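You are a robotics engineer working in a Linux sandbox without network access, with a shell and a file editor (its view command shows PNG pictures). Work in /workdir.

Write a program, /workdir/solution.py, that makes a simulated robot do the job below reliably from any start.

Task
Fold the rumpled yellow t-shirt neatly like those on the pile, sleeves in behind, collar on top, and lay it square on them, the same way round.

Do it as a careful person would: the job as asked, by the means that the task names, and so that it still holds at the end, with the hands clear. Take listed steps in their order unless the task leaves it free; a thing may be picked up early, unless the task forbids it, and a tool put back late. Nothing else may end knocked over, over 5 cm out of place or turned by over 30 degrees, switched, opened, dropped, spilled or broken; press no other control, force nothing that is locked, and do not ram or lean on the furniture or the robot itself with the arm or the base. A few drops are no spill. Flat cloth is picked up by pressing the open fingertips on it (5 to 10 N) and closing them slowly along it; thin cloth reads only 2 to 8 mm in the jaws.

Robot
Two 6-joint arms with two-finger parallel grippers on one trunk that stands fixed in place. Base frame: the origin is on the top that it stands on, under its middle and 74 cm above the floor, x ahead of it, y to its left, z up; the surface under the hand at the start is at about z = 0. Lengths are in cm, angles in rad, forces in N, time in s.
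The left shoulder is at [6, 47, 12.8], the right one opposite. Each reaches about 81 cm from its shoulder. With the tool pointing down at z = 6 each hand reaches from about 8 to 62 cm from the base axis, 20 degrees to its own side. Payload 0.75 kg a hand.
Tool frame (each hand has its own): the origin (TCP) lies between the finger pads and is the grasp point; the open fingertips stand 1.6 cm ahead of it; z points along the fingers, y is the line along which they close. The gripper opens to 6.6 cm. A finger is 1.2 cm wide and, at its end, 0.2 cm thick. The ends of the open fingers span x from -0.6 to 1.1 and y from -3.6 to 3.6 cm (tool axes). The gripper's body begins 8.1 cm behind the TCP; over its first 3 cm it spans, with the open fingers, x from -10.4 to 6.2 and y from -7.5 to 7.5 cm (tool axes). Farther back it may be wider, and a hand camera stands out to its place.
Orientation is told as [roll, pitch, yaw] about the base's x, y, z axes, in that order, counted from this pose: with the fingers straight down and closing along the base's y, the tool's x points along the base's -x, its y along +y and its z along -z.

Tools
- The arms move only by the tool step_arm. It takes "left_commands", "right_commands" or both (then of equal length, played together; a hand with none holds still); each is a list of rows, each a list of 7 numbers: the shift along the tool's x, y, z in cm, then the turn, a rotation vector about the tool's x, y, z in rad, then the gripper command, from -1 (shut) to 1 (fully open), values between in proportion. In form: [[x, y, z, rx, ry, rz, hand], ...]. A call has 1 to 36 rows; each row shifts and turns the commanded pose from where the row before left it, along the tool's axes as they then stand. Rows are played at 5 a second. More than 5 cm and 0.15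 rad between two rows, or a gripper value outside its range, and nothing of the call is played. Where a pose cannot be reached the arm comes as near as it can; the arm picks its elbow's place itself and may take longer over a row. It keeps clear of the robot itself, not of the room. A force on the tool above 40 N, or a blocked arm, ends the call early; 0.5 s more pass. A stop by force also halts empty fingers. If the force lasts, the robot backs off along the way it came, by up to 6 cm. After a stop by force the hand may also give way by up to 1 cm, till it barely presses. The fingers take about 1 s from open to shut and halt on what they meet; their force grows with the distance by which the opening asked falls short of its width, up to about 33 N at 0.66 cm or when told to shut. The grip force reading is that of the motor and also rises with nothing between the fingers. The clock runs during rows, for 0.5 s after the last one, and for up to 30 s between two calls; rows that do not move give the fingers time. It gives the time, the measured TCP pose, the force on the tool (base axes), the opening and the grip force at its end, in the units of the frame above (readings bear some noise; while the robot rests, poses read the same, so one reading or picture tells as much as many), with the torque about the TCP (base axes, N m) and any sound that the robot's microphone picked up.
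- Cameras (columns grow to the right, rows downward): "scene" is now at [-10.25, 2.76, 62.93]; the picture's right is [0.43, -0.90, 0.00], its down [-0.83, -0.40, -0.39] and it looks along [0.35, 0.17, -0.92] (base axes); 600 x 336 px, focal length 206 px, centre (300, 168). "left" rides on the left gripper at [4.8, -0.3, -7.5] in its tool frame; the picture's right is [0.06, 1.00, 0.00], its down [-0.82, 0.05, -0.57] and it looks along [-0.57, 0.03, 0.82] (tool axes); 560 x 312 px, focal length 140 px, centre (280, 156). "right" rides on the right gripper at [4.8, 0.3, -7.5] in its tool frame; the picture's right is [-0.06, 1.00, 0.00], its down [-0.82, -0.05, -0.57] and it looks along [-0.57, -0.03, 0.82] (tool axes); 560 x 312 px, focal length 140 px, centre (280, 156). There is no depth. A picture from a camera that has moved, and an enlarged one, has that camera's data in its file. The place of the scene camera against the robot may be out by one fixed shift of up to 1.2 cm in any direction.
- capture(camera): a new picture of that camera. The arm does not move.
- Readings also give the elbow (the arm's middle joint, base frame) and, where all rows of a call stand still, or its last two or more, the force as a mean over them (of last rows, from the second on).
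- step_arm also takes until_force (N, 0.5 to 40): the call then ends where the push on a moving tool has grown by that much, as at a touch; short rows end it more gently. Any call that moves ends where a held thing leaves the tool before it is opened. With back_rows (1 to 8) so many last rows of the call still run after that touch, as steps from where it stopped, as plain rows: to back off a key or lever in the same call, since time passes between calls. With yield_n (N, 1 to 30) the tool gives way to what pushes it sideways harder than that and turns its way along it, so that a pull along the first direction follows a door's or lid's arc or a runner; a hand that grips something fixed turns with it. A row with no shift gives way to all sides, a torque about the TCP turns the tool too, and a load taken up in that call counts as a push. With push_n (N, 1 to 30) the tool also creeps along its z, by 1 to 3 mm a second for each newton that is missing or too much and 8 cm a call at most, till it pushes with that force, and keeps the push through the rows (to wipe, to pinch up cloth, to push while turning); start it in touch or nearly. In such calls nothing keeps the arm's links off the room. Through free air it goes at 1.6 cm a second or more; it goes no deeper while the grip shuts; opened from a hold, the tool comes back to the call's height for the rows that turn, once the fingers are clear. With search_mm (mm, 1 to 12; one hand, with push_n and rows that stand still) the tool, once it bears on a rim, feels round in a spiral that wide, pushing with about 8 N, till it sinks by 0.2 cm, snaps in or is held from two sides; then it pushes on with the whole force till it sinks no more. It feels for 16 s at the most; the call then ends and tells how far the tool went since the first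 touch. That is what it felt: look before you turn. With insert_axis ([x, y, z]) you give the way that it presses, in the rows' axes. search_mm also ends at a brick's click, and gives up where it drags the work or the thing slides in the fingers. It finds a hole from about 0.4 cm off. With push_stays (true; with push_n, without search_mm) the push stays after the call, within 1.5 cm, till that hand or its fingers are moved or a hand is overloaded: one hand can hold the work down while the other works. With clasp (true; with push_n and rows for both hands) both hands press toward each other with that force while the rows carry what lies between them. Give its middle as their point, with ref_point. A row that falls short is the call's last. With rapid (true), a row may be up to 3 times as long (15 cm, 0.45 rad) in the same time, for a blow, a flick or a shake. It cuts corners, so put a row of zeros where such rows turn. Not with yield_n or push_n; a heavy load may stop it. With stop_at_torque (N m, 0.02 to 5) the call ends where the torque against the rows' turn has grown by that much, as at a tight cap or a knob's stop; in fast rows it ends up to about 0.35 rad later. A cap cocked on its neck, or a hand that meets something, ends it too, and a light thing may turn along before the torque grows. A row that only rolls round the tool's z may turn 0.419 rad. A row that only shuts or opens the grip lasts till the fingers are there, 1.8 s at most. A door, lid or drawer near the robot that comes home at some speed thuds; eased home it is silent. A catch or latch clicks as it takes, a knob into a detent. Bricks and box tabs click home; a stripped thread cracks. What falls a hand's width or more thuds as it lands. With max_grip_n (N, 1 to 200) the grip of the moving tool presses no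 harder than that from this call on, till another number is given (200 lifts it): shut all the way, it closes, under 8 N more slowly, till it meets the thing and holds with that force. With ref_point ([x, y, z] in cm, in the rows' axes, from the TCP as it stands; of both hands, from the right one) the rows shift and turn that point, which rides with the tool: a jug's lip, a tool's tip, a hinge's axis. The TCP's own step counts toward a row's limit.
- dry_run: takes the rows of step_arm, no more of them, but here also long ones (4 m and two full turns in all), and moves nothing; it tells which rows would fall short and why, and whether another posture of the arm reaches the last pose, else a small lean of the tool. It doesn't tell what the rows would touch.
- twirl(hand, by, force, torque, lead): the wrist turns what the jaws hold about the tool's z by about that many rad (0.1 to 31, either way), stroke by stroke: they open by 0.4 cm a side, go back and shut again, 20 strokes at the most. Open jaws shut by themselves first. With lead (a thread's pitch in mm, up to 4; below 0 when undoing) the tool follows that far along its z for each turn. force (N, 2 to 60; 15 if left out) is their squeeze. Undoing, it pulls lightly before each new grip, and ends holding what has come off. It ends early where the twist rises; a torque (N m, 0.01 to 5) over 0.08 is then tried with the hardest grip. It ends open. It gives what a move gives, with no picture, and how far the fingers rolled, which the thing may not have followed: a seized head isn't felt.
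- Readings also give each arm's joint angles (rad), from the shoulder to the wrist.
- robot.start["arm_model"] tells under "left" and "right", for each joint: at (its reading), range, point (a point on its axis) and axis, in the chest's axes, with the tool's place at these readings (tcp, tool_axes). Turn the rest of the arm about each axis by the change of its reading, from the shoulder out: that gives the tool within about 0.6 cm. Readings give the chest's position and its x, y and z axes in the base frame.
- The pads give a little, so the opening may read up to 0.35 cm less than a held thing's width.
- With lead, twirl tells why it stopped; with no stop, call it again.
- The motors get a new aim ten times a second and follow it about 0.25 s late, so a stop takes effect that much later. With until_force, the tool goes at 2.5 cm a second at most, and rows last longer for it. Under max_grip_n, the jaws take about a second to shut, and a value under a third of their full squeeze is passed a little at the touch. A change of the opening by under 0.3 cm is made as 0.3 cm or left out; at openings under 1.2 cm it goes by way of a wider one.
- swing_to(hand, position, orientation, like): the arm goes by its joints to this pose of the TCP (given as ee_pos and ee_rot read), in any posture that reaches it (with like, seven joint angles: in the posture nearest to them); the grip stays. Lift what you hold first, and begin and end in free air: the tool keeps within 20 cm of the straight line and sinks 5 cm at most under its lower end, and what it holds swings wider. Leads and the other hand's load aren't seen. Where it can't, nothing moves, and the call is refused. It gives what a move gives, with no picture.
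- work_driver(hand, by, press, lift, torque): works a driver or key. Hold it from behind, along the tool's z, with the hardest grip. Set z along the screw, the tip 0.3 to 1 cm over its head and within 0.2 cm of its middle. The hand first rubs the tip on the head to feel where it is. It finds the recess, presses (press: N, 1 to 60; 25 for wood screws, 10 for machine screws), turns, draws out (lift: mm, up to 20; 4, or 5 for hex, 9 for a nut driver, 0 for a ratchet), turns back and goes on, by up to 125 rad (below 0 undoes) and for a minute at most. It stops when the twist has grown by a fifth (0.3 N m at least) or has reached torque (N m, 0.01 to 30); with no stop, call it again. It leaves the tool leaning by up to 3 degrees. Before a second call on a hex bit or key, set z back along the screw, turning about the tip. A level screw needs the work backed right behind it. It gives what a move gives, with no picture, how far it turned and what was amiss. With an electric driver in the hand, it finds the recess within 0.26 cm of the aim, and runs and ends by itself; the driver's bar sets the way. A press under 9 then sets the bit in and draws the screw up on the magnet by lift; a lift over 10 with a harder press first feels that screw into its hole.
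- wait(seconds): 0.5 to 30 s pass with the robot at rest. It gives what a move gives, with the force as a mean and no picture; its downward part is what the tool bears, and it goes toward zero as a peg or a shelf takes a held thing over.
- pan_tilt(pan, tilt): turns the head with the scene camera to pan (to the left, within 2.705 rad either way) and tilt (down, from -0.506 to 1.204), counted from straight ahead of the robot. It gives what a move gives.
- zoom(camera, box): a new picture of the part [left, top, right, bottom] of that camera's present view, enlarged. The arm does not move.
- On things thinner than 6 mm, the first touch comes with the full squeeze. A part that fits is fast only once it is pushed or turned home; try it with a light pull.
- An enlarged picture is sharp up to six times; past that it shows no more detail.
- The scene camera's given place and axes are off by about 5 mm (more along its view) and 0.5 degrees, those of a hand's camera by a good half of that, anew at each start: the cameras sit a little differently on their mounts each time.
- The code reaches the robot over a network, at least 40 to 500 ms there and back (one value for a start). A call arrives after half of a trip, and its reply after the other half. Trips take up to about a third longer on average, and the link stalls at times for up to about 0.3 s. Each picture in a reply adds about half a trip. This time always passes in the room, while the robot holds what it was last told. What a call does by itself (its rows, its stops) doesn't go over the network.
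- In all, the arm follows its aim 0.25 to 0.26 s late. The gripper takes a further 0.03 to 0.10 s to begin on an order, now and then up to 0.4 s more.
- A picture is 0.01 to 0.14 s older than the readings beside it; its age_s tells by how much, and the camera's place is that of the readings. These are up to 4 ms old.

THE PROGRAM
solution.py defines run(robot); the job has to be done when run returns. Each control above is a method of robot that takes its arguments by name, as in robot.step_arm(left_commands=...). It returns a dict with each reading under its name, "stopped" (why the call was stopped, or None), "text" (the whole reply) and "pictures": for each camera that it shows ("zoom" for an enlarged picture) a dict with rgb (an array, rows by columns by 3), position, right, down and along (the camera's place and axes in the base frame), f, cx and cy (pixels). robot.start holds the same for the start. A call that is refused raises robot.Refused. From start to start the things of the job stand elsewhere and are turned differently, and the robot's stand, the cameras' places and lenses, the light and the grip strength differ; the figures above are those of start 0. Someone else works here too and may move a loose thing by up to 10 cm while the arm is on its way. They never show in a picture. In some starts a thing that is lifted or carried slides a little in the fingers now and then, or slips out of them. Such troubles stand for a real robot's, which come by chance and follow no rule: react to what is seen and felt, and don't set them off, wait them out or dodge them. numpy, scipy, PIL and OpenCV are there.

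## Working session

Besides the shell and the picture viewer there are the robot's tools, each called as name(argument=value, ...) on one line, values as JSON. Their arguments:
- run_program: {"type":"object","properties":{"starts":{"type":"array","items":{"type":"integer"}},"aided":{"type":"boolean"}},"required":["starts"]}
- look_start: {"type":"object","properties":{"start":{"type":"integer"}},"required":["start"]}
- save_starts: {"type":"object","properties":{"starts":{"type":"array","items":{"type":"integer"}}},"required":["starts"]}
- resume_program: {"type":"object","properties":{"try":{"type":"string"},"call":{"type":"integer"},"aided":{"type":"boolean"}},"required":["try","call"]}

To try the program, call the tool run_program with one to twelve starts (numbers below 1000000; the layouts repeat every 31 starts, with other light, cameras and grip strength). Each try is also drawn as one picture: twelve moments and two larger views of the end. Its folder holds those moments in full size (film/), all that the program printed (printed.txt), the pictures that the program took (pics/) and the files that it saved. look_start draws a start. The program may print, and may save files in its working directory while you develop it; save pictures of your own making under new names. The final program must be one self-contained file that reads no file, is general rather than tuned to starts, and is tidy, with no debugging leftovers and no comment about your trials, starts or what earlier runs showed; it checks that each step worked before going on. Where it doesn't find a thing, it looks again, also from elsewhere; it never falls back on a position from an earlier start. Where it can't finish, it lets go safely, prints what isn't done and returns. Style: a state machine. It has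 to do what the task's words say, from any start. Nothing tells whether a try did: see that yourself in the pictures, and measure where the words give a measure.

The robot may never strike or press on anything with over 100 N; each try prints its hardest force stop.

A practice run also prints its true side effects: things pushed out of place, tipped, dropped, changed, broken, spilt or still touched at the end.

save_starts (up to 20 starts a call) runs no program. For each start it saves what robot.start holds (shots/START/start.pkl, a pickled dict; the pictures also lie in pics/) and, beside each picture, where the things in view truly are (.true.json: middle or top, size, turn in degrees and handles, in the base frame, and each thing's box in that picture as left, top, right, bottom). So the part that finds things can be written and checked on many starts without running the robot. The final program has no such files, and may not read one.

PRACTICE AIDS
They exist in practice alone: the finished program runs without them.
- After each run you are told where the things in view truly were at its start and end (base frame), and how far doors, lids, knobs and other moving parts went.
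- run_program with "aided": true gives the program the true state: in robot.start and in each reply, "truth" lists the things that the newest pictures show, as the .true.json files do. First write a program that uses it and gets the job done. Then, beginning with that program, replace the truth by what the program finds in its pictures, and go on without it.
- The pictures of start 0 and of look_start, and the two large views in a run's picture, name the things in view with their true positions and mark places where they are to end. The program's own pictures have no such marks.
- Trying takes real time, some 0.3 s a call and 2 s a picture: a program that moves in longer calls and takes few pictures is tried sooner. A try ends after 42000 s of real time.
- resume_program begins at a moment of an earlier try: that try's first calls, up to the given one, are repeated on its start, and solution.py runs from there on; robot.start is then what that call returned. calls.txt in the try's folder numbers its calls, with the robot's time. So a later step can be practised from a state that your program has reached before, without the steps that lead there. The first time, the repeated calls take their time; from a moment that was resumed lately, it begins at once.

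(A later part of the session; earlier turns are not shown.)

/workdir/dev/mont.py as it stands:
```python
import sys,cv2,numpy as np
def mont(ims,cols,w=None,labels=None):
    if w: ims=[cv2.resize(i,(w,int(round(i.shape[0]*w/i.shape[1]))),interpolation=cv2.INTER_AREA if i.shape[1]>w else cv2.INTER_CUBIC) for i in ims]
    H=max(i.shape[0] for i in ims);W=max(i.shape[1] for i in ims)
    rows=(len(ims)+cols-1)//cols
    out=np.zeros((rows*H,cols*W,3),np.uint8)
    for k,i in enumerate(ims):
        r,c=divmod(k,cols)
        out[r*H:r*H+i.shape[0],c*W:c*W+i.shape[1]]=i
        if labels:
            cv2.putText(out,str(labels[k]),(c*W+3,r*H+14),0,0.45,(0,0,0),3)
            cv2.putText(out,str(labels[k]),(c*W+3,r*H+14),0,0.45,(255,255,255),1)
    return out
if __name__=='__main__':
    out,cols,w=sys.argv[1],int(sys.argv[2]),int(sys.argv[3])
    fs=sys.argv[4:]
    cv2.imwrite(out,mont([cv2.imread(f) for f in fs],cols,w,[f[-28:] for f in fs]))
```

```bash
cd /workdir; cat dev/sheet.py; ls runs/017_start27 runs/017_start5 | grep look; python dev/sheet.py 017 27,5,14,13,12,9 'look_(fold|lay_on|fan)' 6 270; sed -n '/FOLD_SECOND_SIDE/,/look area/p' runs/017_start27/log.txt | cut -c1-250 | head -12
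```

```text
import sys,glob,cv2,numpy as np,re
sys.path.insert(0,'/workdir/dev')
from mont import mont
# sheet.py run starts(comma) regex cols width
run,starts,pat,cols,w=sys.argv[1],sys.argv[2].split(','),sys.argv[3],int(sys.argv[4]),int(sys.argv[5])
ims=[];lab=[]
for s in starts:
    for f in sorted(glob.glob(f'/workdir/runs/{run}_start{s}/d[0-9]*.png')):
        n=f.split('/')[-1][1:-4]
        if re.search(pat,n): im=cv2.imread(f); ims.append(cv2.resize(im,(w,w),interpolation=cv2.INTER_AREA)); lab.append(f'{s}:{n}')
cv2.imwrite('/workdir/view/a.png',mont(ims,cols,None,lab)); print(len(ims))
d01_look_shake_out.png
d02_look_lay_by_shoulders.png
d03_look_fold_first_side.png
d04_look_fold_second_side.png
d05_look_give_up.png
d01_look_shake_out.png
d02_look_lay_by_shoulders.png
d03_look_fold_first_side.png
d04_look_fold_second_side.png
d05_look_fold_onto_pile.png
d13_look_fold_onto_pile.png
19
[63] 126s/1709 FOLD_SECOND_SIDE
   plan [0.0, 48.3] 0.7 [] {'l': [(29, 0), (24, 36), (29, 12)], 'r': [(29, 5), (24, 0), (29, 0)]} 0.1s
     press l r=44 tilt=0 z3.1 F2>z0.1 F6>z0.2 F8 e[-0.3  0. ] W0.47 10s
     press r r=49 tilt=5 z3.7 F3>z-0.1 F10>z-0.2 F9 e[ 0.2 -0.2] W0.43 10s
     carry [69] 140s/1875 l [51.1  5.9 15.7] lag[-0.2  0.   0. ] w0.31 q[ 0.9  0.6  1.1 -0.4  1.1  1.4] | r [ 17.9 -12.4  12.9] lag[ 0.   0.1 -0.1] w0.20 q[ 1.2  0.1  1.8 -0.   1.3  0.8]
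     carry [70] 142s/1930 l [44.6 17.4  3.6] lag[-0.1 -0.4 -0.6] w0.31 q[ 0.7  0.5  1.4 -0.2  1.1  1.3] | r [12.7 -3.   3.8] lag[ 0.3 -0.4  0.3] w0.20 q[ 1.4  0.4  1.6 -0.   1.1  0.9]
     carry [71] 144s/1967 l [42.6 21.6  1.2] lag[-0.2 -0.5 -0.4] w0.31 q[ 0.7  0.4  1.7 -0.2  1.   1.3] | r [11.   0.8  0.7] lag[ 0.6 -0.2  0.2] w0.20 q[ 1.5  0.6  1.4 -0.   1.1  1. ]
     laid [71] 144s/1967 l err[-0.  -0.1  0.2] w0.31 | r err[ 0.3  0.2 -0.1] w0.20
[76] 151s/2026 look area 633 print 41 collar 0.40 hems [19.6, 43.5] | folded (1, -1) len 30.9 top -0.3 hem(r 6.08 s 3.08) side-1(13.4..11.6 r 0.81 b 2.2) side1(3.6..1.9 r 0.63 b 0.2) print [ -1.6 -14.8] wr 1
```

View /workdir/view/a.png

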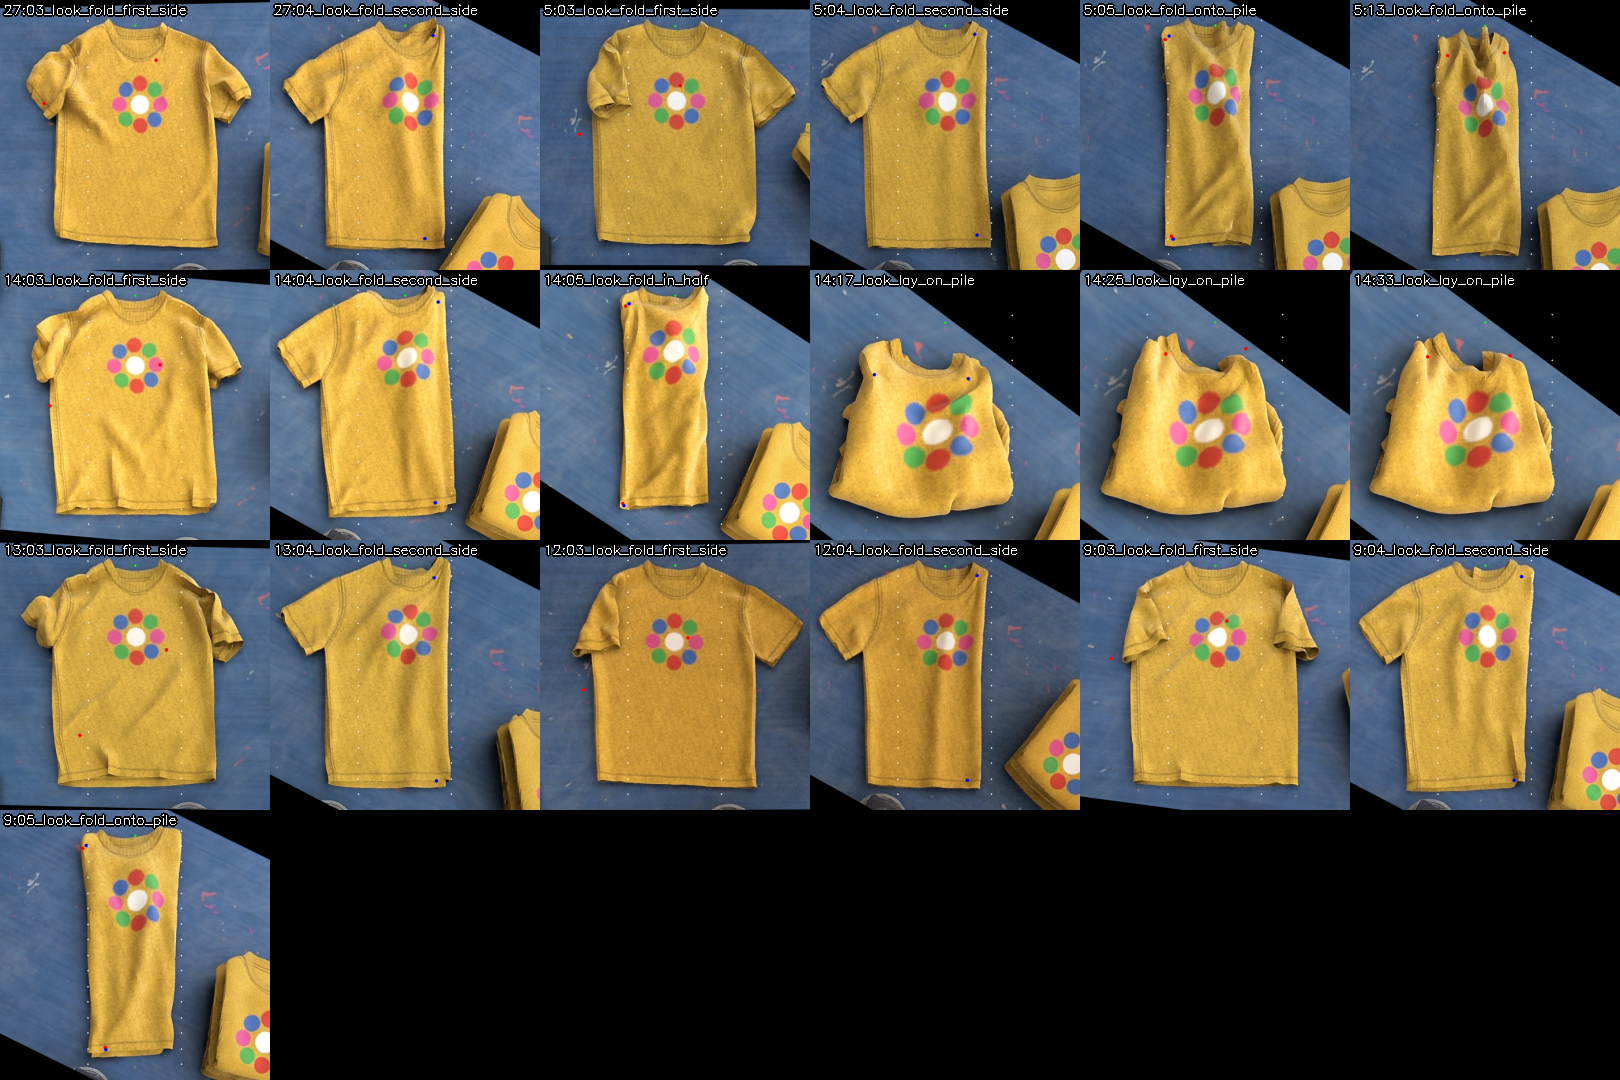

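```bash
cd /workdir && wc -l src/*.py dev/*.py && cat src/h_survey.py
```

```text
   167 src/a_geometry.py
   129 src/b_motion.py
   116 src/c_vision.py
   133 src/d_pattern.py
   250 src/e_room.py
   195 src/f_plan.py
   195 src/g_hands.py
   194 src/h_survey.py
   449 src/i_job.py
     7 dev/build.py
  2073 dev/devsol.py
    17 dev/draw.py
     4 dev/ed.py
   202 dev/exp7.py
   188 dev/exp8.py
   188 dev/exp9.py
    37 dev/fake.py
    17 dev/fk.py
   182 dev/layer.py
    47 dev/layouts.py
   122 dev/lib.py
    17 dev/looks.py
    22 dev/mkset.py
    17 dev/mont.py
     5 dev/piles.py
    59 dev/puppet.py
     9 dev/rect.py
    11 dev/sheet.py
  1828 dev/sol.py
    32 dev/spy.py
    18 dev/t_cal.py
    30 dev/t_collar.py
    20 dev/t_edge.py
     8 dev/t_fit.py
    22 dev/t_floor.py
    10 dev/t_show.py
    14 dev/t_tab.py
    26 dev/tipcal.py
     4 dev/variants.py
  7064 total


# ---------------------------------------------------------------- where to work

def reach_cost(side, points, height=0.0):
    """How awkward it is for a hand to work above these points of the table."""
    distance = np.linalg.norm(points - SHOULDER[side][:2], axis=-1)
    stretch = np.hypot(distance, max(height - 13, 0)) - 0.5 * min(height, 14)
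    return (0.01 * excess(stretch - 56) + 0.5 * excess(stretch - 69) + 0.2 * excess(22 - distance)
            + 0.5 * excess(12 - post_gap(side, points, height)))


def pair_cost(points, height=0.0):
    """How awkward it is for both hands to work above their points at once."""
    cost = 30 * excess(-0.1 - unit(points["left"] - points["right"])[..., 1])
    for side in SIDES:
        arm, other = (points[each] - SHOULDER[side][:2] for each in (side, OTHER[side]))
        share = np.clip((other * arm).sum(-1) / ((arm * arm).sum(-1) + 1e-6), 0, 1)
        cost += reach_cost(side, points[side], height)
        cost += 0.1 * excess(13 - np.linalg.norm(other - share[..., None] * arm, axis=-1))
    return cost


def snug_cost(points):
    """How awkward it is for hands that work close together to lean away from each other."""
    return sum(20 * excess(0.2 - (unit(points[side] - points[OTHER[side]])
                                  * unit(SHOULDER[side][:2] - points[side])).sum(-1)) for side in SIDES)


def both_ways(first, second):
    """The two ways to share two things out between the hands."""
    return [{"left": first, "right": second}, {"left": second, "right": first}]


class Floor:
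    """How ill each point of the table suits cloth that only lies there, and cloth that has to be seen and pinched."""

    def __init__(self, eyes):
        points, edge = TABLE_GRID.points(), eyes.table.top.field
        self.things = things = np.minimum(eyes.table.things.field, eyes.pile.distance(points))
        hidden = eyes.behind_pile(eyes.PILE_MARGIN).field
        self.blocked = excess(1.5 - things) + 0.03 * excess(5 - things)
        self.loose = 0.15 * np.minimum(self.blocked, 16) + 0.08 * np.clip(edge + 2, 0, 12) + 0.1 * np.clip(2 - hidden, 0, 4)
        self.firm = excess(2.5 - np.minimum(things, hidden)) + excess(edge + 2.5) + 0.05 * excess(edge + 6)
        self.middles = points[(self.firm < 0.5) & (np.abs(points[..., 1]) < 44) & (points[..., 0] > 0) & (points % 2 == 0).all(-1)]
        room = np.minimum(things, -edge) - 0.3 * np.linalg.norm(points - (25, 0), axis=-1)
        self.middle = points.reshape(-1, 2)[room.argmax()]


def sampled(field, points):
    cells = np.clip(np.round(TABLE_GRID.cells(points)).astype(int), 0, np.array(TABLE_GRID.shape) - 1)
    return field[cells[..., 0], cells[..., 1]]


class Places:
    """The frames in which the shirt lies fairly free on the table, with the cost of each.

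    The shirt is given by the points of its body and by those of its sleeves, which may ride up on things.
    """

    def __init__(self, floor, body, sleeves):
        self.floor, footprint = floor, np.vstack([body, sleeves])
        origins, angles, costs = [], [], []
        for angle in np.radians(np.arange(-180, 180, 7.5)):
            turned = Frame((0, 0), angle).world(footprint)
            origins.append(floor.middles - turned.mean(0))
            angles.append(np.full(len(floor.middles), angle))
            points = origins[-1][:, None] + turned
            costs.append(sampled(floor.loose, points).sum(1) + sampled(floor.blocked, points[:, :len(body)]).max(1)
                         + 0.01 * np.linalg.norm(floor.middles - (20, 0), axis=1))
        costs = np.concatenate(costs)
        kept = costs < costs.min() + 30
        self.origins, self.angles, self.costs = np.vstack(origins)[kept], np.concatenate(angles)[kept], costs[kept]
        self.v = direction(self.angles)
        self.u = self.v[:, ::-1] * (1, -1)

    def world(self, local):
        return self.origins + local[0] * self.u + local[1] * self.v

    def pair(self, spots, shift=(0, 0), height=0.0):
        """The cost in each frame of having the hands above these spots."""
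        return pair_cost({side: self.world(np.add(spot, shift)) for side, spot in spots.items()}, height)

    def firm(self, *spots):
        """The cost in each frame of needing these spots on the table and in plain view."""
        return sum(sampled(self.floor.firm, self.world(spot)) for spot in spots)

    def lay(self, spots, way, profile):
        """The cost in each frame of laying cloth down along a way, with the hands ending on these spots."""
        return self.pair(spots) + self.pair(spots, -profile[0, 0] * np.array(way), profile[0, 1])

    def best(self, costs):
        total = self.costs + costs
        return float(total.min()), Frame(self.origins[total.argmin()], self.angles[total.argmin()])


def lattice(us, vs):
    return np.array([(u, v) for u in us for v in vs], float)


# The shirt's parts and pinches in its own frame, and the ways of the hands as (way still to go, height).
BODY = lattice(np.linspace(-HALF_WIDTH, HALF_WIDTH, 9), np.linspace(-LENGTH, -2, 11))
SLEEVES = np.array([(way * u, v) for way in (1, -1) for u, v in ((19, -7), (24, -10), (18, -12), (21.5, -14), (19, -18))])
DIAGONAL = Frame((-4.75, -26.75), -2.25)
TOP_PINCH, HEM_PINCH = -3.3, 2.0 - LENGTH
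SHOULDER_SPOT, CORNER_SPOT = (12.3, -4.0), (13.4, HEM_PINCH)
SHEET_SLOPE = slope_down(40, 6)
DIAGONAL_SLOPE = slope_down(30, 6, 1.5)
TRAIL_SLOPE = slope_down(51, 4, 6)
FIRST_FOLD_SLOPE = np.array([(41, 35.5), (35, 32), (29, 25.5), (23, 18.5), (16, 13), (10, 8.2), (5, 4.5), (0, 1.0)])
SECOND_FOLD_RISE = np.array([(1.8, 5), (5.5, 10), (10.5, 14.5), (15, 16.5), (19, 16.5)])
SECOND_FOLD_SLOPE = np.array([(14, 11.8), (9.5, 8.2), (4.7, 4.4), (0, 1.0)])
HALF_LEVEL, GRIP_LEVEL, HALF_FOLD_TRAVEL = -20.6, -15.0, 23.0
HALF_FOLD_RISE = np.array([(25, 4), (29, 8.5), (35, 12.5)])
HALF_FOLD_SLOPE = np.array([(24, 13), (15, 13), (9.5, 12.5), (5.5, 9), (2.5, 5.3), (0, 1.5)])
PACKET_SLOPE = np.array([(-15, 18), (-15, 14.5), (-12.5, 11), (-9.5, 8.2), (-6, 5.5), (-2.8, 3.3), (0, 1.5)])


def fold_spots(way, top_hand):
    """The ends of a side's crease, shared out between the hands."""
    return {top_hand: np.array([way * CREASE, TOP_PINCH]), OTHER[top_hand]: np.array([way * HEM_CREASE, HEM_PINCH])}


def across(spot, right_hand):
    """A spot on the shirt's right and its mirror image, shared out between the hands."""
    return {right_hand: np.array(spot), OTHER[right_hand]: np.array(spot) * (-1, 1)}


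class Survey:
    """The best places on this table for each step, as (cost, frame), with an eye to the steps that follow."""

    def __init__(self, eyes):
        self.pile, self.floor = eyes.pile, Floor(eyes)
        self.edge_of = {side: -int(SIGN[side]) if self.pile.frame.v[0] > 0 else int(SIGN[side]) for side in SIDES}
        self.strips = {key: place for way in (1, -1) for key, place in self._strips(way).items()}

    def _strips(self, way):
        """Where to lay the shirt as its first side is folded, by that side and the hand at the collar."""
        body = BODY.copy()
        body[:, 0] = way * np.minimum(way * body[:, 0], CREASE)
        places = Places(self.floor, np.unique(body, axis=0), SLEEVES[way * SLEEVES[:, 0] < 0])
        later = np.minimum(*(places.pair(spots) + places.pair(spots, (way * 19, 0), 15)
                             for spots in (fold_spots(-way, side) for side in SIDES)))
        later += places.firm(*lattice((-CREASE, CREASE), (TOP_PINCH, -22, HEM_PINCH)), (0, 0), (0, -LENGTH))
        middle = {side: np.array([(CREASE - 2) * self.edge_of[side], HALF_LEVEL]) for side in SIDES}
        later += places.pair(middle) + places.pair(middle, (0, HALF_FOLD_RISE[-1, 0] - HALF_FOLD_TRAVEL), HALF_FOLD_RISE[-1, 1])
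        later += places.pair(middle, (0, -HALF_FOLD_TRAVEL))
        later += snug_cost({side: places.world(spot + (0, -8)) for side, spot in middle.items()})
        later += 0.5 * places.firm(*lattice((-CREASE, 0, CREASE), [HALF_LEVEL - HALF_FOLD_TRAVEL - 1]))
        later += sum(0.15 * excess(11 - sampled(self.floor.things, places.world(spot)))
                     for spot in lattice((-CREASE, CREASE), [GRIP_LEVEL - HALF_FOLD_TRAVEL]))
        later += 0.3 * wrapped(places.angles - self.pile.frame.angle) ** 2
        return {(way, side): places.best(later + places.lay(fold_spots(way, side), (way, 0), FIRST_FOLD_SLOPE))
                for side in SIDES}

    def _flat(self):
        """The places for the whole shirt, and the cost in each of going on to fold it."""
        places = Places(self.floor, BODY, SLEEVES)
        later = np.min([cost + places.pair(fold_spots(way, side))
                        + places.firm(*fold_spots(way, side).values(), (way * 14, -LENGTH), (way * 14, -30))
                        for (way, side), (cost, _) in self.strips.items()], 0)
        return places, later + places.firm((-8, 0), (8, 0))

    @functools.cache
    def sheet(self, spot, right_hand):
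        """Where to lay the whole shirt, held by its shoulders or by the corners of its hem."""
        places, later = self._flat
        way = (0, 1 if spot == SHOULDER_SPOT else -1)
        return places.best(later + places.lay(across(spot, right_hand), way, SHEET_SLOPE))

    @functools.cache
    def diagonal(self, first, way):
        """Where to lay the shirt out between a cuff, in the first hand and on this side, and the far corner of its hem."""
        def placed(points):
            local = DIAGONAL.local(points)
            return np.stack([way * local[..., 0], -np.abs(local[..., 1])], -1)

        places = Places(self.floor, placed(BODY[DIAGONAL.local(BODY)[:, 1] < 1]), placed(SLEEVES))
        later = np.minimum(*(places.pair({side: placed(spot) for side, spot in across(SHOULDER_SPOT, hand).items()})
                             + self.sheet(SHOULDER_SPOT, hand)[0] for hand in SIDES))
        later += places.firm(*placed(lattice((-12, 0, 12), [-2])))
        if way < 0:
            later += 10 + min(self.sheet(CORNER_SPOT, hand)[0] for hand in SIDES) - min(self.strips.values(), key=cost_of)[0]
        return places.best(later + places.lay(across((way * 24, 0), first), (0, 1), DIAGONAL_SLOPE))

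    @functools.cache
    def trail(self, side):
        """Where one hand draws the hanging shirt out, so that the other hand reaches its far end."""
        places = Places(self.floor, lattice((-6, 0, 6), np.arange(-48, -5, 4)), lattice([0], (-4, 0)))
        costs = sum(places.pair({side: (0, 0), OTHER[side]: (0, v)}) + places.firm((0, v)) for v in (-48, -38))
        costs += reach_cost(side, places.world((0, -TRAIL_SLOPE[0, 0])), TRAIL_SLOPE[0, 1])
        costs += min(self.diagonal(side, way)[0] for way in (1, -1))
        return places.best(costs + 4 * (1 - np.cos(places.angles - SIGN[side] * math.pi / 4)))
```

```bash
cd /workdir && cat src/i_job.py
```

```text
# ---------------------------------------------------------------- the job

class State(enum.Enum):
    CALIBRATE = "calibrate"
    ASSESS = "assess"
    SHAKE_OUT = "shake_out"
    LAY_BY_SHOULDERS = "lay_by_shoulders"
    LAY_BY_HEM = "lay_by_hem"
    FOLD_FIRST_SIDE = "fold_first_side"
    FOLD_SECOND_SIDE = "fold_second_side"
    FOLD_IN_HALF = "fold_in_half"
    LAY_ON_PILE = "lay_on_pile"
    CHECK_PILE = "check_pile"
    RECOVER = "recover"
    DONE = "done"
    GIVE_UP = "give_up"


class Job:
    """The state machine: each state is a method that returns the next one."""

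    TIME_LIMIT, MOST_SETBACKS, WORST_PLAN = 600.0, 12, 80.0
    HEAD_POSES = ((Eyes.PAN, Eyes.TILT), (0.6, 1.15), (-0.6, 1.15), (0.0, 0.85))
    THICKNESS = {State.FOLD_SECOND_SIDE: 0.8, State.FOLD_IN_HALF: 1.8, State.LAY_ON_PILE: 1.8}
    FOLDING = (State.FOLD_SECOND_SIDE, State.FOLD_IN_HALF, State.LAY_ON_PILE)
    FOLD_OPENING, FOLD_MARGIN, STRETCH, SLACK = 3.2, (-0.6, 0.6), 1.4, 0.6
    RELEASE, SWEEP = 1.5, 3.0
    HALF_OPENING, HALF_INSET, SPREAD = 3.6, 2.0, 0.2

    def __init__(self, robot):
        self.robot = robot
        self.arms = Arms(robot)
        self.hands = Hands(self.arms)
        self.eyes = Eyes(robot)
        self.survey = self.sight = None
        self.collar = self.hem = self.trunk = self.laid_in = None
        self.folded, self.sides_to_fold = (), ()
        self.last_move = None
        self.shakes = self.lays = self.refolds = self.setbacks = 0

    def run(self, state=State.CALIBRATE):
        while state not in (State.DONE, State.GIVE_UP):
            try:
                state = getattr(self, state.value)()
            except (Setback, self.robot.Refused) as setback:
                print(f"{state.value}: {setback}")
                state = self._after(setback, state)
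        getattr(self, state.value)()

    def _after(self, setback, state):
        """A shirt that lies out of the hands' reach is laid elsewhere; after other setbacks they are freed first."""
        self.setbacks += 1
        if self.setbacks > self.MOST_SETBACKS:
            return State.GIVE_UP
        if not isinstance(setback, OutOfReach) or state is State.SHAKE_OUT or any(map(self.arms.holds_cloth, SIDES)):
            return State.RECOVER
        self.sides_to_fold = (1, -1)
        return State.FOLD_FIRST_SIDE if state in self.FOLDING[:2] else State.SHAKE_OUT

    # ---- looking

    def calibrate(self):
        """Finds how the scene camera sits by looking at the shut fingertips."""
        eyes, sightings = self.eyes, []
        eyes.turn_head()
        self.hands.go(Hands.REST, dict.fromkeys(SIDES, 0.0))
        backdrop = eyes.capture()
        for x, y, tilt in ((18, 28, 0.6), (45, 25, 0.1)):
            self.hands.go({side: outward(side, (x, y * SIGN[side], 11), tilt) for side in SIDES})
            for side in SIDES:
                tip, axes = self.arms.pose(side)
                picture = eyes.enlarge(tip, 7)
                pixel = fingertip_pixel(View(picture), backdrop, tip, axes)
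                if pixel is not None:
                    sightings.append((picture, tip, pixel))
        if len(sightings) > 1:
            eyes.correction = camera_correction(sightings)[0]
        eyes.calibrated = True
        return State.ASSESS

    def look(self, height):
        """Finds the pile, the table and the shirt, turning the head elsewhere for what does not show."""
        eyes = self.eyes
        self.hands.park()
        self.sight = None
        for index, head in enumerate(self.HEAD_POSES):
            if index:
                eyes.turn_head(*head)
            eyes.capture()
            eyes.find_pile()
            if eyes.pile is not None:
                if self.survey is None or eyes.pile.shift_from(self.survey.pile) > 2:
                    eyes.table = Table(eyes.overview)
                    self.survey = Survey(eyes)
                self.sight = eyes.find_shirt(height)
            if self.sight is not None:
                break
        if index:
            eyes.turn_head()
            eyes.capture()
        if eyes.pile is None:
            raise Setback("the pile is nowhere to be seen")

    def assess(self):
        """Looks at how the shirt lies and chooses the next move."""
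        self.look(self.THICKNESS.get(self.last_move, CLOTH_HEIGHT))
        if self.sight is None:
            raise Setback("the shirt is nowhere to be seen")
        state = None
        if self.folded:
            state = self._judge_packet() if self.last_move in self.FOLDING[1:] else None
            state = state or self._judge_folds()
        if state is None:
            self.folded = ()
            state = self._judge_spread()
        return State.GIVE_UP if self.arms.reading["time"] > self.TIME_LIMIT and state not in self.FOLDING else state

    def _judge_spread(self):
        sight, silhouette, former = self.sight, self.sight.silhouette, self.collar
        self.collar = sight.collar_above_print(10)
        if self.collar is not None:
            self.trunk = trunk = sight.trunk(self.collar)
            self.sides_to_fold = [way for way, side in trunk.sides.items() if side.seen]
            faults = [(LENGTH - trunk.length) / 2.4, (2 * HALF_WIDTH - trunk.width(-31)) / 4.2,
                      abs(trunk.frame.local(sight.print_middle)[0]) / 2.0, sight.wrinkles(trunk) / 25]
            faults += [edge.roughness / 0.8 for edge in (trunk.hem, *trunk.sides.values())]
            if trunk.hem.seen and self.sides_to_fold and max(faults) < 1 + 0.4 * max(self.lays - 2, 0):
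                return State.FOLD_FIRST_SIDE
        elif silhouette.area > 750:
            self.collar = self._find_collar(former)
        hems = likely_hems(silhouette)
        if self.last_move in (State.LAY_BY_SHOULDERS, State.LAY_BY_HEM):
            expected = self.laid_in.world((0, -LENGTH))
            hems = [(doubt - 5 * (np.linalg.norm(frame.origin - expected) < 9), frame, width) for doubt, frame, width in hems]
        self.hem = min(hems, key=lambda hem: hem[0], default=None)
        hem_shows = self.hem is not None and self.hem[0] < 3.5
        if self.lays >= 5 or not (hem_shows or self.collar is not None):
            return State.SHAKE_OUT
        by_hem = self.collar is None or (self.last_move is State.LAY_BY_SHOULDERS and self.lays >= 2 and hem_shows)
        return State.LAY_BY_HEM if by_hem else State.LAY_BY_SHOULDERS

    def _find_collar(self, former):
        """The collar of a shirt whose print does not show; a poorer likeness will do where the last move should have left it."""
        expected = [] if former is None else [former.origin]
        if self.last_move is State.SHAKE_OUT:
            expected += [self.laid_in.world(DIAGONAL.local((0, 0)) * (way, 1)) for way in (1, -1)]
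        for error, collar in self.sight.collars():
            if error < (0.42 if any(np.linalg.norm(collar.origin - spot) < 8 for spot in expected) else 0.26):
                return collar
        return None

    def _judge_folds(self):
        """The next move for a shirt that has been folded, or None if it has to be spread out again."""
        neck = self.sight.neck(self.laid_in.angle)
        if neck is None:
            return None
        self.trunk = trunk = self.sight.trunk(neck, self.folded)
        open_sides = [way for way in (1, -1) if way not in self.folded]
        if trunk.length < 40 or trunk.hem.roughness > 1.2 or self.sight.wrinkles(trunk) > 45 + 15 * self.refolds or any(
                trunk.sides[way].roughness > 0.9 or abs(trunk.sides[way].slope) > 0.16 for way in open_sides):
            return None
        faults = {way: max(abs(trunk.reach(way, -5) - CREASE) / 2.1, abs(trunk.reach(way, -40) - HEM_CREASE) / 2.6,
                           trunk.sides[way].bulge / 1.3) for way in self.folded}
        worst = max(faults.values())
        if not open_sides:
            worst = max(worst, abs(trunk.width(-5) - 2 * CREASE) / 2.1, (trunk.width(-40) - trunk.width(-5)) / 1.5,
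                        abs(trunk.reach(1, -5) - trunk.reach(-1, -5)) / 3.8)
        if worst < 1 + 0.2 * self.refolds:
            return State.FOLD_SECOND_SIDE if open_sides else State.FOLD_IN_HALF
        self.refolds += 1
        self.sides_to_fold = open_sides or [min(faults, key=faults.get)]
        return State.FOLD_FIRST_SIDE

    def _judge_packet(self):
        """The last move if the shirt lies folded in half and fit for the pile, else None."""
        neck = self.sight.neck(self.laid_in.angle)
        if neck is None:
            return None
        self.trunk = trunk = self.sight.trunk(neck, self.folded)
        faults = [abs(trunk.top + trunk.length - 2 * Pile.HALF_SIZE[1]) / 2.6, abs(trunk.hem.slope) / 0.15]
        faults += [abs(trunk.width(v) - 2 * CREASE) / 2.6 for v in (-4, -18)]
        faults += [side.bulge / 1.4 for side in trunk.sides.values()]
        return State.LAY_ON_PILE if max(faults) < 1 + 0.2 * self.refolds else None

    # ---- spreading the shirt out

    def _cheapest(self, options, kind=Plan):
        """The plan, and what goes with it, of the least awkward option: a cost, the arguments of a plan and more."""
        total, best = math.inf, None
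        for cost, arguments, *more in sorted(options, key=cost_of):
            if cost < total:
                plan = kind(self.eyes.pile, *arguments)
                if cost + plan.cost < total and plan.cost < self.WORST_PLAN:
                    total, best = cost + plan.cost, (plan, *more)
        if best is None:
            raise OutOfReach("the hands cannot work there")
        return best

    def shake_out(self):
        """Hangs the shirt from a corner, takes its lowest corner too and lays it out between the two."""
        self.last_move, self.lays, self.collar = State.SHAKE_OUT, 0, None
        self.shakes += 1
        first, trail = self._draw_trail()
        self.eyes.capture()
        sight = self.eyes.find_shirt()
        if sight is None:
            raise Setback("the trailing shirt does not show")
        cloth = sight.silhouette.grid.points()[sight.silhouette.mask]
        tip = cloth[trail.local(cloth)[:, 1].argmin()]
        inwards = unit(cloth[np.linalg.norm(cloth - tip, axis=1) < 4].mean(0) - tip)
        pinch = Pinch(tip + 2.0 * inwards, heading(inwards) + QUARTER, strictness=1)
        span = min(np.linalg.norm(self.arms.place(first) - pinch.point) + 4, 51)
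        second, options = OTHER[first], []
        for way in (1, -1):
            spots = across((way * span / 2, 0), first)
            cost, frame = self.survey.diagonal(first, way)
            legs = hang_and_lay({first: self.arms.aim[first][0], second: pinch.point},
                                {side: frame.world(spot) for side, spot in spots.items()}, frame.v, DIAGONAL_SLOPE)
            options.append((cost, ({first: self.arms.aim[first], second: pinch}, legs, 0.3), frame))
        plan, self.laid_in = self._cheapest(options)
        self.hands.pinch({second: plan.starts[second]}, 3.2)
        self.hands.carry(plan.legs[0], 4.0, rest=3)
        self.hands.carry(plan.legs[1], 3.5)
        self.hands.let_go(SIDES)
        return State.ASSESS

    def _draw_trail(self):
        """Lifts the shirt by a corner that stands out and draws it over the table; tells the hand and where."""
        silhouette = self.sight.silhouette
        radii = np.linalg.norm(silhouette.outline - silhouette.centre, axis=1)
        tips = sorted(tips_of(silhouette), key=lambda tip: -np.roll(radii, 20 - tip[0])[:41].mean())
        if not tips:
            raise Setback("no corner of the shirt shows")
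        index, inwards, _ = tips[max(self.shakes - 2, 0) % min(3, len(tips))]
        pinch = Pinch(silhouette.outline[index] + 2.3 * inwards, heading(inwards) + QUARTER, 0.4, 0.7)
        options = []
        for side in SIDES:
            cost, frame = self.survey.trail(side)
            lay = lay_points(frame.origin, frame.v, TRAIL_SLOPE)
            lift = np.array([at_height(pinch.point, 14), at_height((3 * pinch.point + lay[0]) / 4, 38), lay[0]])
            plan = {side: pinch}, [{side: lift}, {side: lay[1:]}], 0.1
            options.append((cost + 4 * (SIGN[side] * self.eyes.pile.frame.origin[1] > 0), plan, side, frame))
        plan, side, frame = self._cheapest(options)
        self.hands.pinch(plan.starts, 4.0)
        self.hands.carry(plan.legs[0], 4.5, rest=3)
        self.hands.carry(plan.legs[1], 4.0)
        return side, frame

    def lay_by_shoulders(self):
        """Hangs the shirt from its shoulders and lays it down face up; a shaken-out one may cover its own print."""
        face_up = self.last_move is State.SHAKE_OUT or self.sight.area_of(self.sight.print, self.collar, (0, -14), (8, 9)) > 2
        pinches = []
        for way in (1, -1):
            seam, inwards = np.array([way * 12.5, -2.8]), unit([-way * 0.45, -1])
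            edge = self.collar.local(self.sight.silhouette.nearest_edge(self.collar.world(seam)))
            edge = edge if np.linalg.norm(edge - seam) < 2 else seam
            pinches.append(Pinch(self.collar.world(edge + 1.8 * inwards),
                                 self.collar.angle - QUARTER + heading(inwards), strictness=2))
        return self._lay_sheet(State.LAY_BY_SHOULDERS, pinches, face_up)

    def lay_by_hem(self):
        """Hangs the shirt from the corners of its hem and lays it down face up."""
        _, frame, width = self.hem
        face_up = self.sight.area_of(self.sight.print, frame, (0, LENGTH - PRINT_DEPTH), (9, 9)) > 10
        pinches = [Pinch(frame.world((way * (width / 2 - 2.3), 1.7)), frame.angle, strictness=3) for way in (1, -1)]
        return self._lay_sheet(State.LAY_BY_HEM, pinches, face_up)

    def _lay_sheet(self, move, pinches, face_up):
        """Lifts the shirt by two pinches, the first on its right as it lies, and draws it out over the table."""
        spot, way = (SHOULDER_SPOT, 1) if move is State.LAY_BY_SHOULDERS else (CORNER_SPOT, -1)
        options = []
        for hand in SIDES:
            starts = dict(zip((hand, OTHER[hand]), pinches if face_up else pinches[::-1]))
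            points = {side: pinch.point for side, pinch in starts.items()}
            cost, frame = self.survey.sheet(spot, hand)
            cost += pair_cost({side: point[:2] for side, point in points.items()})
            ends = {side: frame.world(end) for side, end in across(spot, hand).items()}
            options.append((cost, (starts, hang_and_lay(points, ends, way * frame.v, SHEET_SLOPE), 0.7), frame))
        plan, frame = self._cheapest(options)
        self.hands.pinch(plan.starts, 3.2)
        self.last_move, self.laid_in, self.lays = move, frame, self.lays + 1
        self.hands.carry(plan.legs[0], 4.0, rest=3)
        self.hands.carry(plan.legs[1], 3.5)
        if face_up:
            self.hands.set_down(0.3)
            self.hands.spread_and_let_go(SIDES, 3.5)
        else:
            self.hands.let_go(SIDES, 3.2)
        return State.ASSESS

    # ---- folding

    def _crease_ends(self, way, top, hem):
        """Where to pinch a crease that lies so far out at the shoulder and at the hem, in the trunk's frame."""
        shoulder = np.clip(self.trunk.top_at(way * top) - 2.0, TOP_PINCH - 1.5, TOP_PINCH + 0.8)
        return np.array([way * top, shoulder]), np.array([way * hem, self.trunk.hem.at(way * hem) + 2.0])

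    def _hem_crease(self, way):
        """How far out a side is to be creased at the hem, so that a pleat in the cloth cannot widen the strip."""
        return HEM_CREASE - np.clip(HALF_WIDTH - self.trunk.reach(way, -40), 0, 2)

    def fold_first_side(self):
        """Hangs the shirt from the crease of one side and lays it down over that side and its sleeve."""
        trunk, options = self.trunk, []
        for (way, top_hand), (cost, frame) in self.survey.strips.items():
            if way not in self.sides_to_fold:
                continue
            if way in self.folded:
                top, hem = self._crease_ends(way, trunk.reach(way, -5) - 1.2, trunk.reach(way, -40) - 1.2)
            else:
                top, hem = self._crease_ends(way, CREASE + self.FOLD_MARGIN[0], self._hem_crease(way) + self.FOLD_MARGIN[0])
            points = {top_hand: trunk.frame.world(top), OTHER[top_hand]: trunk.frame.world(hem)}
            spots = fold_spots(way, top_hand)
            spots[top_hand][1] += self.STRETCH / 2
            spots[OTHER[top_hand]][1] = spots[top_hand][1] - max(np.linalg.norm(top - hem), 36.5) - self.STRETCH
            pinches = {side: Pinch(point, trunk.frame.angle + QUARTER, strictness=8) for side, point in points.items()}
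            legs = hang_and_lay({side: pinch.point for side, pinch in pinches.items()},
                                {side: frame.world(spot) for side, spot in spots.items()}, way * frame.u, FIRST_FOLD_SLOPE)
            options.append((cost + pair_cost(points), (pinches, legs, 3.0), way, frame))
        plan, way, frame = self._cheapest(options)
        self.hands.pinch(plan.starts, self.FOLD_OPENING, ridges=2)
        self.last_move, self.folded, self.laid_in = State.FOLD_FIRST_SIDE, (way,), frame
        self.hands.carry(plan.legs[0], 3.5, rest=3)
        self.hands.lay(plan.legs[1], 2.8)
        self.hands.let_go(SIDES, self.RELEASE, self.SWEEP * way * frame.u)
        return State.ASSESS

    def fold_second_side(self):
        """Lifts the other crease just so far that its side swings under, and sets it down again."""
        trunk, first = self.trunk, self.folded[0]
        way, frame = -first, self.trunk.frame
        top = (3 * CREASE - trunk.reach(first, -5)) / 2
        ends = self._crease_ends(way, top + self.FOLD_MARGIN[1], self._hem_crease(way) + self.FOLD_MARGIN[1])
        shifts = [np.array([-way * self.SLACK, end * 0.4 * self.STRETCH]) for end in (1, -1)]
        options = []
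        for spots, shift in zip(both_ways(*ends), both_ways(*shifts)):
            points = {side: frame.world(spot) for side, spot in spots.items()}
            pinches = {side: Pinch(point, frame.angle + QUARTER, strictness=8) for side, point in points.items()}
            legs = [{side: lay_points(frame.world(spots[side] + shift[side]), way * frame.u, profile) for side in SIDES}
                    for profile in (SECOND_FOLD_RISE, SECOND_FOLD_SLOPE)]
            options.append((pair_cost(points), (pinches, legs, 3.0)))
        plan, = self._cheapest(options)
        self.hands.pinch(plan.starts, self.FOLD_OPENING, ridges=2)
        self.last_move, self.folded, self.laid_in = State.FOLD_SECOND_SIDE, (first, way), frame
        self.hands.carry(plan.legs[0], 2.8, rest=2)
        self.hands.lay(plan.legs[1], 2.5)
        self.hands.let_go(SIDES, self.RELEASE, self.SWEEP * way * frame.u)
        return State.ASSESS

    def _inside_creases(self, level, inset):
        """Spots so far inside the two creases at this level, shared out between the hands as the pile needs it."""
        return {side: self.trunk.edge_at(way, level) - (way * inset, 0) for side, way in self.survey.edge_of.items()}

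    def _abreast(self, frame, half_span, profile):
        """The ways on which the hands, to either side of a frame's middle line, follow a profile to its origin."""
        return {side: lay_points(frame.world((way * half_span, 0)), frame.v, profile) for side, way in self.survey.edge_of.items()}

    def fold_in_half(self):
        """Lifts the strip's middle and draws it over the hem, so that the hem's half rolls under the collar's."""
        frame, spots = self.trunk.frame, self._inside_creases(HALF_LEVEL, self.HALF_INSET)
        ends = {side: frame.world(spot + (0.3 * np.sign(spot[0]), -HALF_FOLD_TRAVEL)) for side, spot in spots.items()}
        legs = [{side: lay_points(ends[side], -frame.v, profile) for side in SIDES} for profile in (HALF_FOLD_RISE, HALF_FOLD_SLOPE)]
        pinches = {side: Pinch(frame.world(spot), frame.angle, 0.5, 12) for side, spot in spots.items()}
        plan, = self._cheapest([(0, (pinches, legs, 4.0))])
        self.hands.pinch(plan.starts, self.HALF_OPENING, ridges=1.8)
        self.last_move, self.laid_in = State.FOLD_IN_HALF, frame
        self.hands.carry(plan.legs[0], 2.5)
        self.hands.lay(plan.legs[1], 2.8, exact=2)
        self.hands.let_go(SIDES, self.RELEASE + 0.7, -self.SWEEP * frame.v)
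        return State.ASSESS

    def lay_on_pile(self):
        """Lifts the folded shirt by its shoulders and the layers under them and lays it on the pile."""
        trunk, spots = self.trunk, self._inside_creases(GRIP_LEVEL, self.hands.SCOOP_DEPTH)
        grips = {side: Pinch(trunk.frame.world(spot), trunk.frame.angle + QUARTER, 0.8) for side, spot in spots.items()}
        between = trunk.frame.moved(sum(spots.values()) / 2)
        half_span = abs(spots["left"][0] - spots["right"][0]) / 2 + self.SPREAD
        level = (trunk.length - trunk.top) / 2 + 0.3 + GRIP_LEVEL
        height = PACKET_SLOPE[0, 1] + Pile.HEIGHT

        def legs_from(points):
            lay = self._abreast(self.eyes.pile.frame.moved((0, level)), half_span, PACKET_SLOPE + (0, Pile.HEIGHT))
            return [lift_points(points, {side: way[0] for side, way in lay.items()}, 4), {side: way[1:] for side, way in lay.items()}]

        options = []
        for drift in (-0.15, -0.35):
            heights = np.linspace(4, height, 3)
            rise = self._abreast(between, half_span, np.stack([drift * heights ** 2 / height, heights], -1))
            options.append((0, (grips, [rise, *legs_from({side: way[-1] for side, way in rise.items()})], self.survey.edge_of)))
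        plan, = self._cheapest(options, EdgePlan)
        for side in SIDES:
            self.hands.scoop(side, *plan.starts[side])
        self.last_move, self.laid_in = State.LAY_ON_PILE, trunk.frame
        self.hands.carry(plan.legs[0], 3.0, rest=2)
        planned_for = self.eyes.pile
        self.eyes.capture()
        self.eyes.find_pile(0.35)
        if self.eyes.pile.shift_from(planned_for) > 2.0:
            legs = legs_from({side: self.arms.aim[side][0] for side in SIDES})
            plan, = self._cheapest([(0, (dict(self.arms.aim), legs, self.survey.edge_of))], EdgePlan)
        else:
            self.eyes.pile = planned_for
        self.hands.carry(plan.legs[-2], 2.6, rest=3)
        self.hands.lay(plan.legs[-1], 2.6, exact=len(PACKET_SLOPE) - 1)
        self.hands.settle({side: poses[-1][0] for side, poses in plan.legs[-1].items()})
        self.hands.slide_out(SIDES)
        return State.CHECK_PILE

    def check_pile(self):
        self.hands.park()
        return State.DONE

    # ---- ending

    def _free_hands(self):
        """Sets down what hangs from the hands, opens them and takes them to their rest."""
        arms = self.arms
        arms.resync()
        holding = [side for side in SIDES if arms.holds_cloth(side) and arms.place(side)[2] > 17]
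        spot = self.survey.floor.middle if self.survey is not None else None
        keeper = min(holding, key=lambda side: reach_cost(side, spot), default=None)
        for side in sorted(SIDES, key=lambda side: side == keeper):
            if side == keeper:
                with contextlib.suppress(Setback):
                    self.hands.go({side: outward(side, at_height(spot, max(arms.place(side)[2], 30)), 0.5)})
                    arms.move({side: [(at_height(spot, 9), None)]})
                arms.resync()
            self.hands.withdraw(side)

    def recover(self):
        self._free_hands()
        return State.ASSESS if self.eyes.calibrated else State.CALIBRATE

    def done(self):
        print("The shirt lies folded on the pile.")

    def give_up(self):
        try:
            if any(self.arms.holds_cloth(side) for side in SIDES):
                self._free_hands()
        except (Setback, self.robot.Refused) as setback:
            print(f"The hands could not be cleared: {setback}")
        print("Not done: the shirt does not lie neatly folded on the pile.")


def run(robot):
    Job(robot).run()
```

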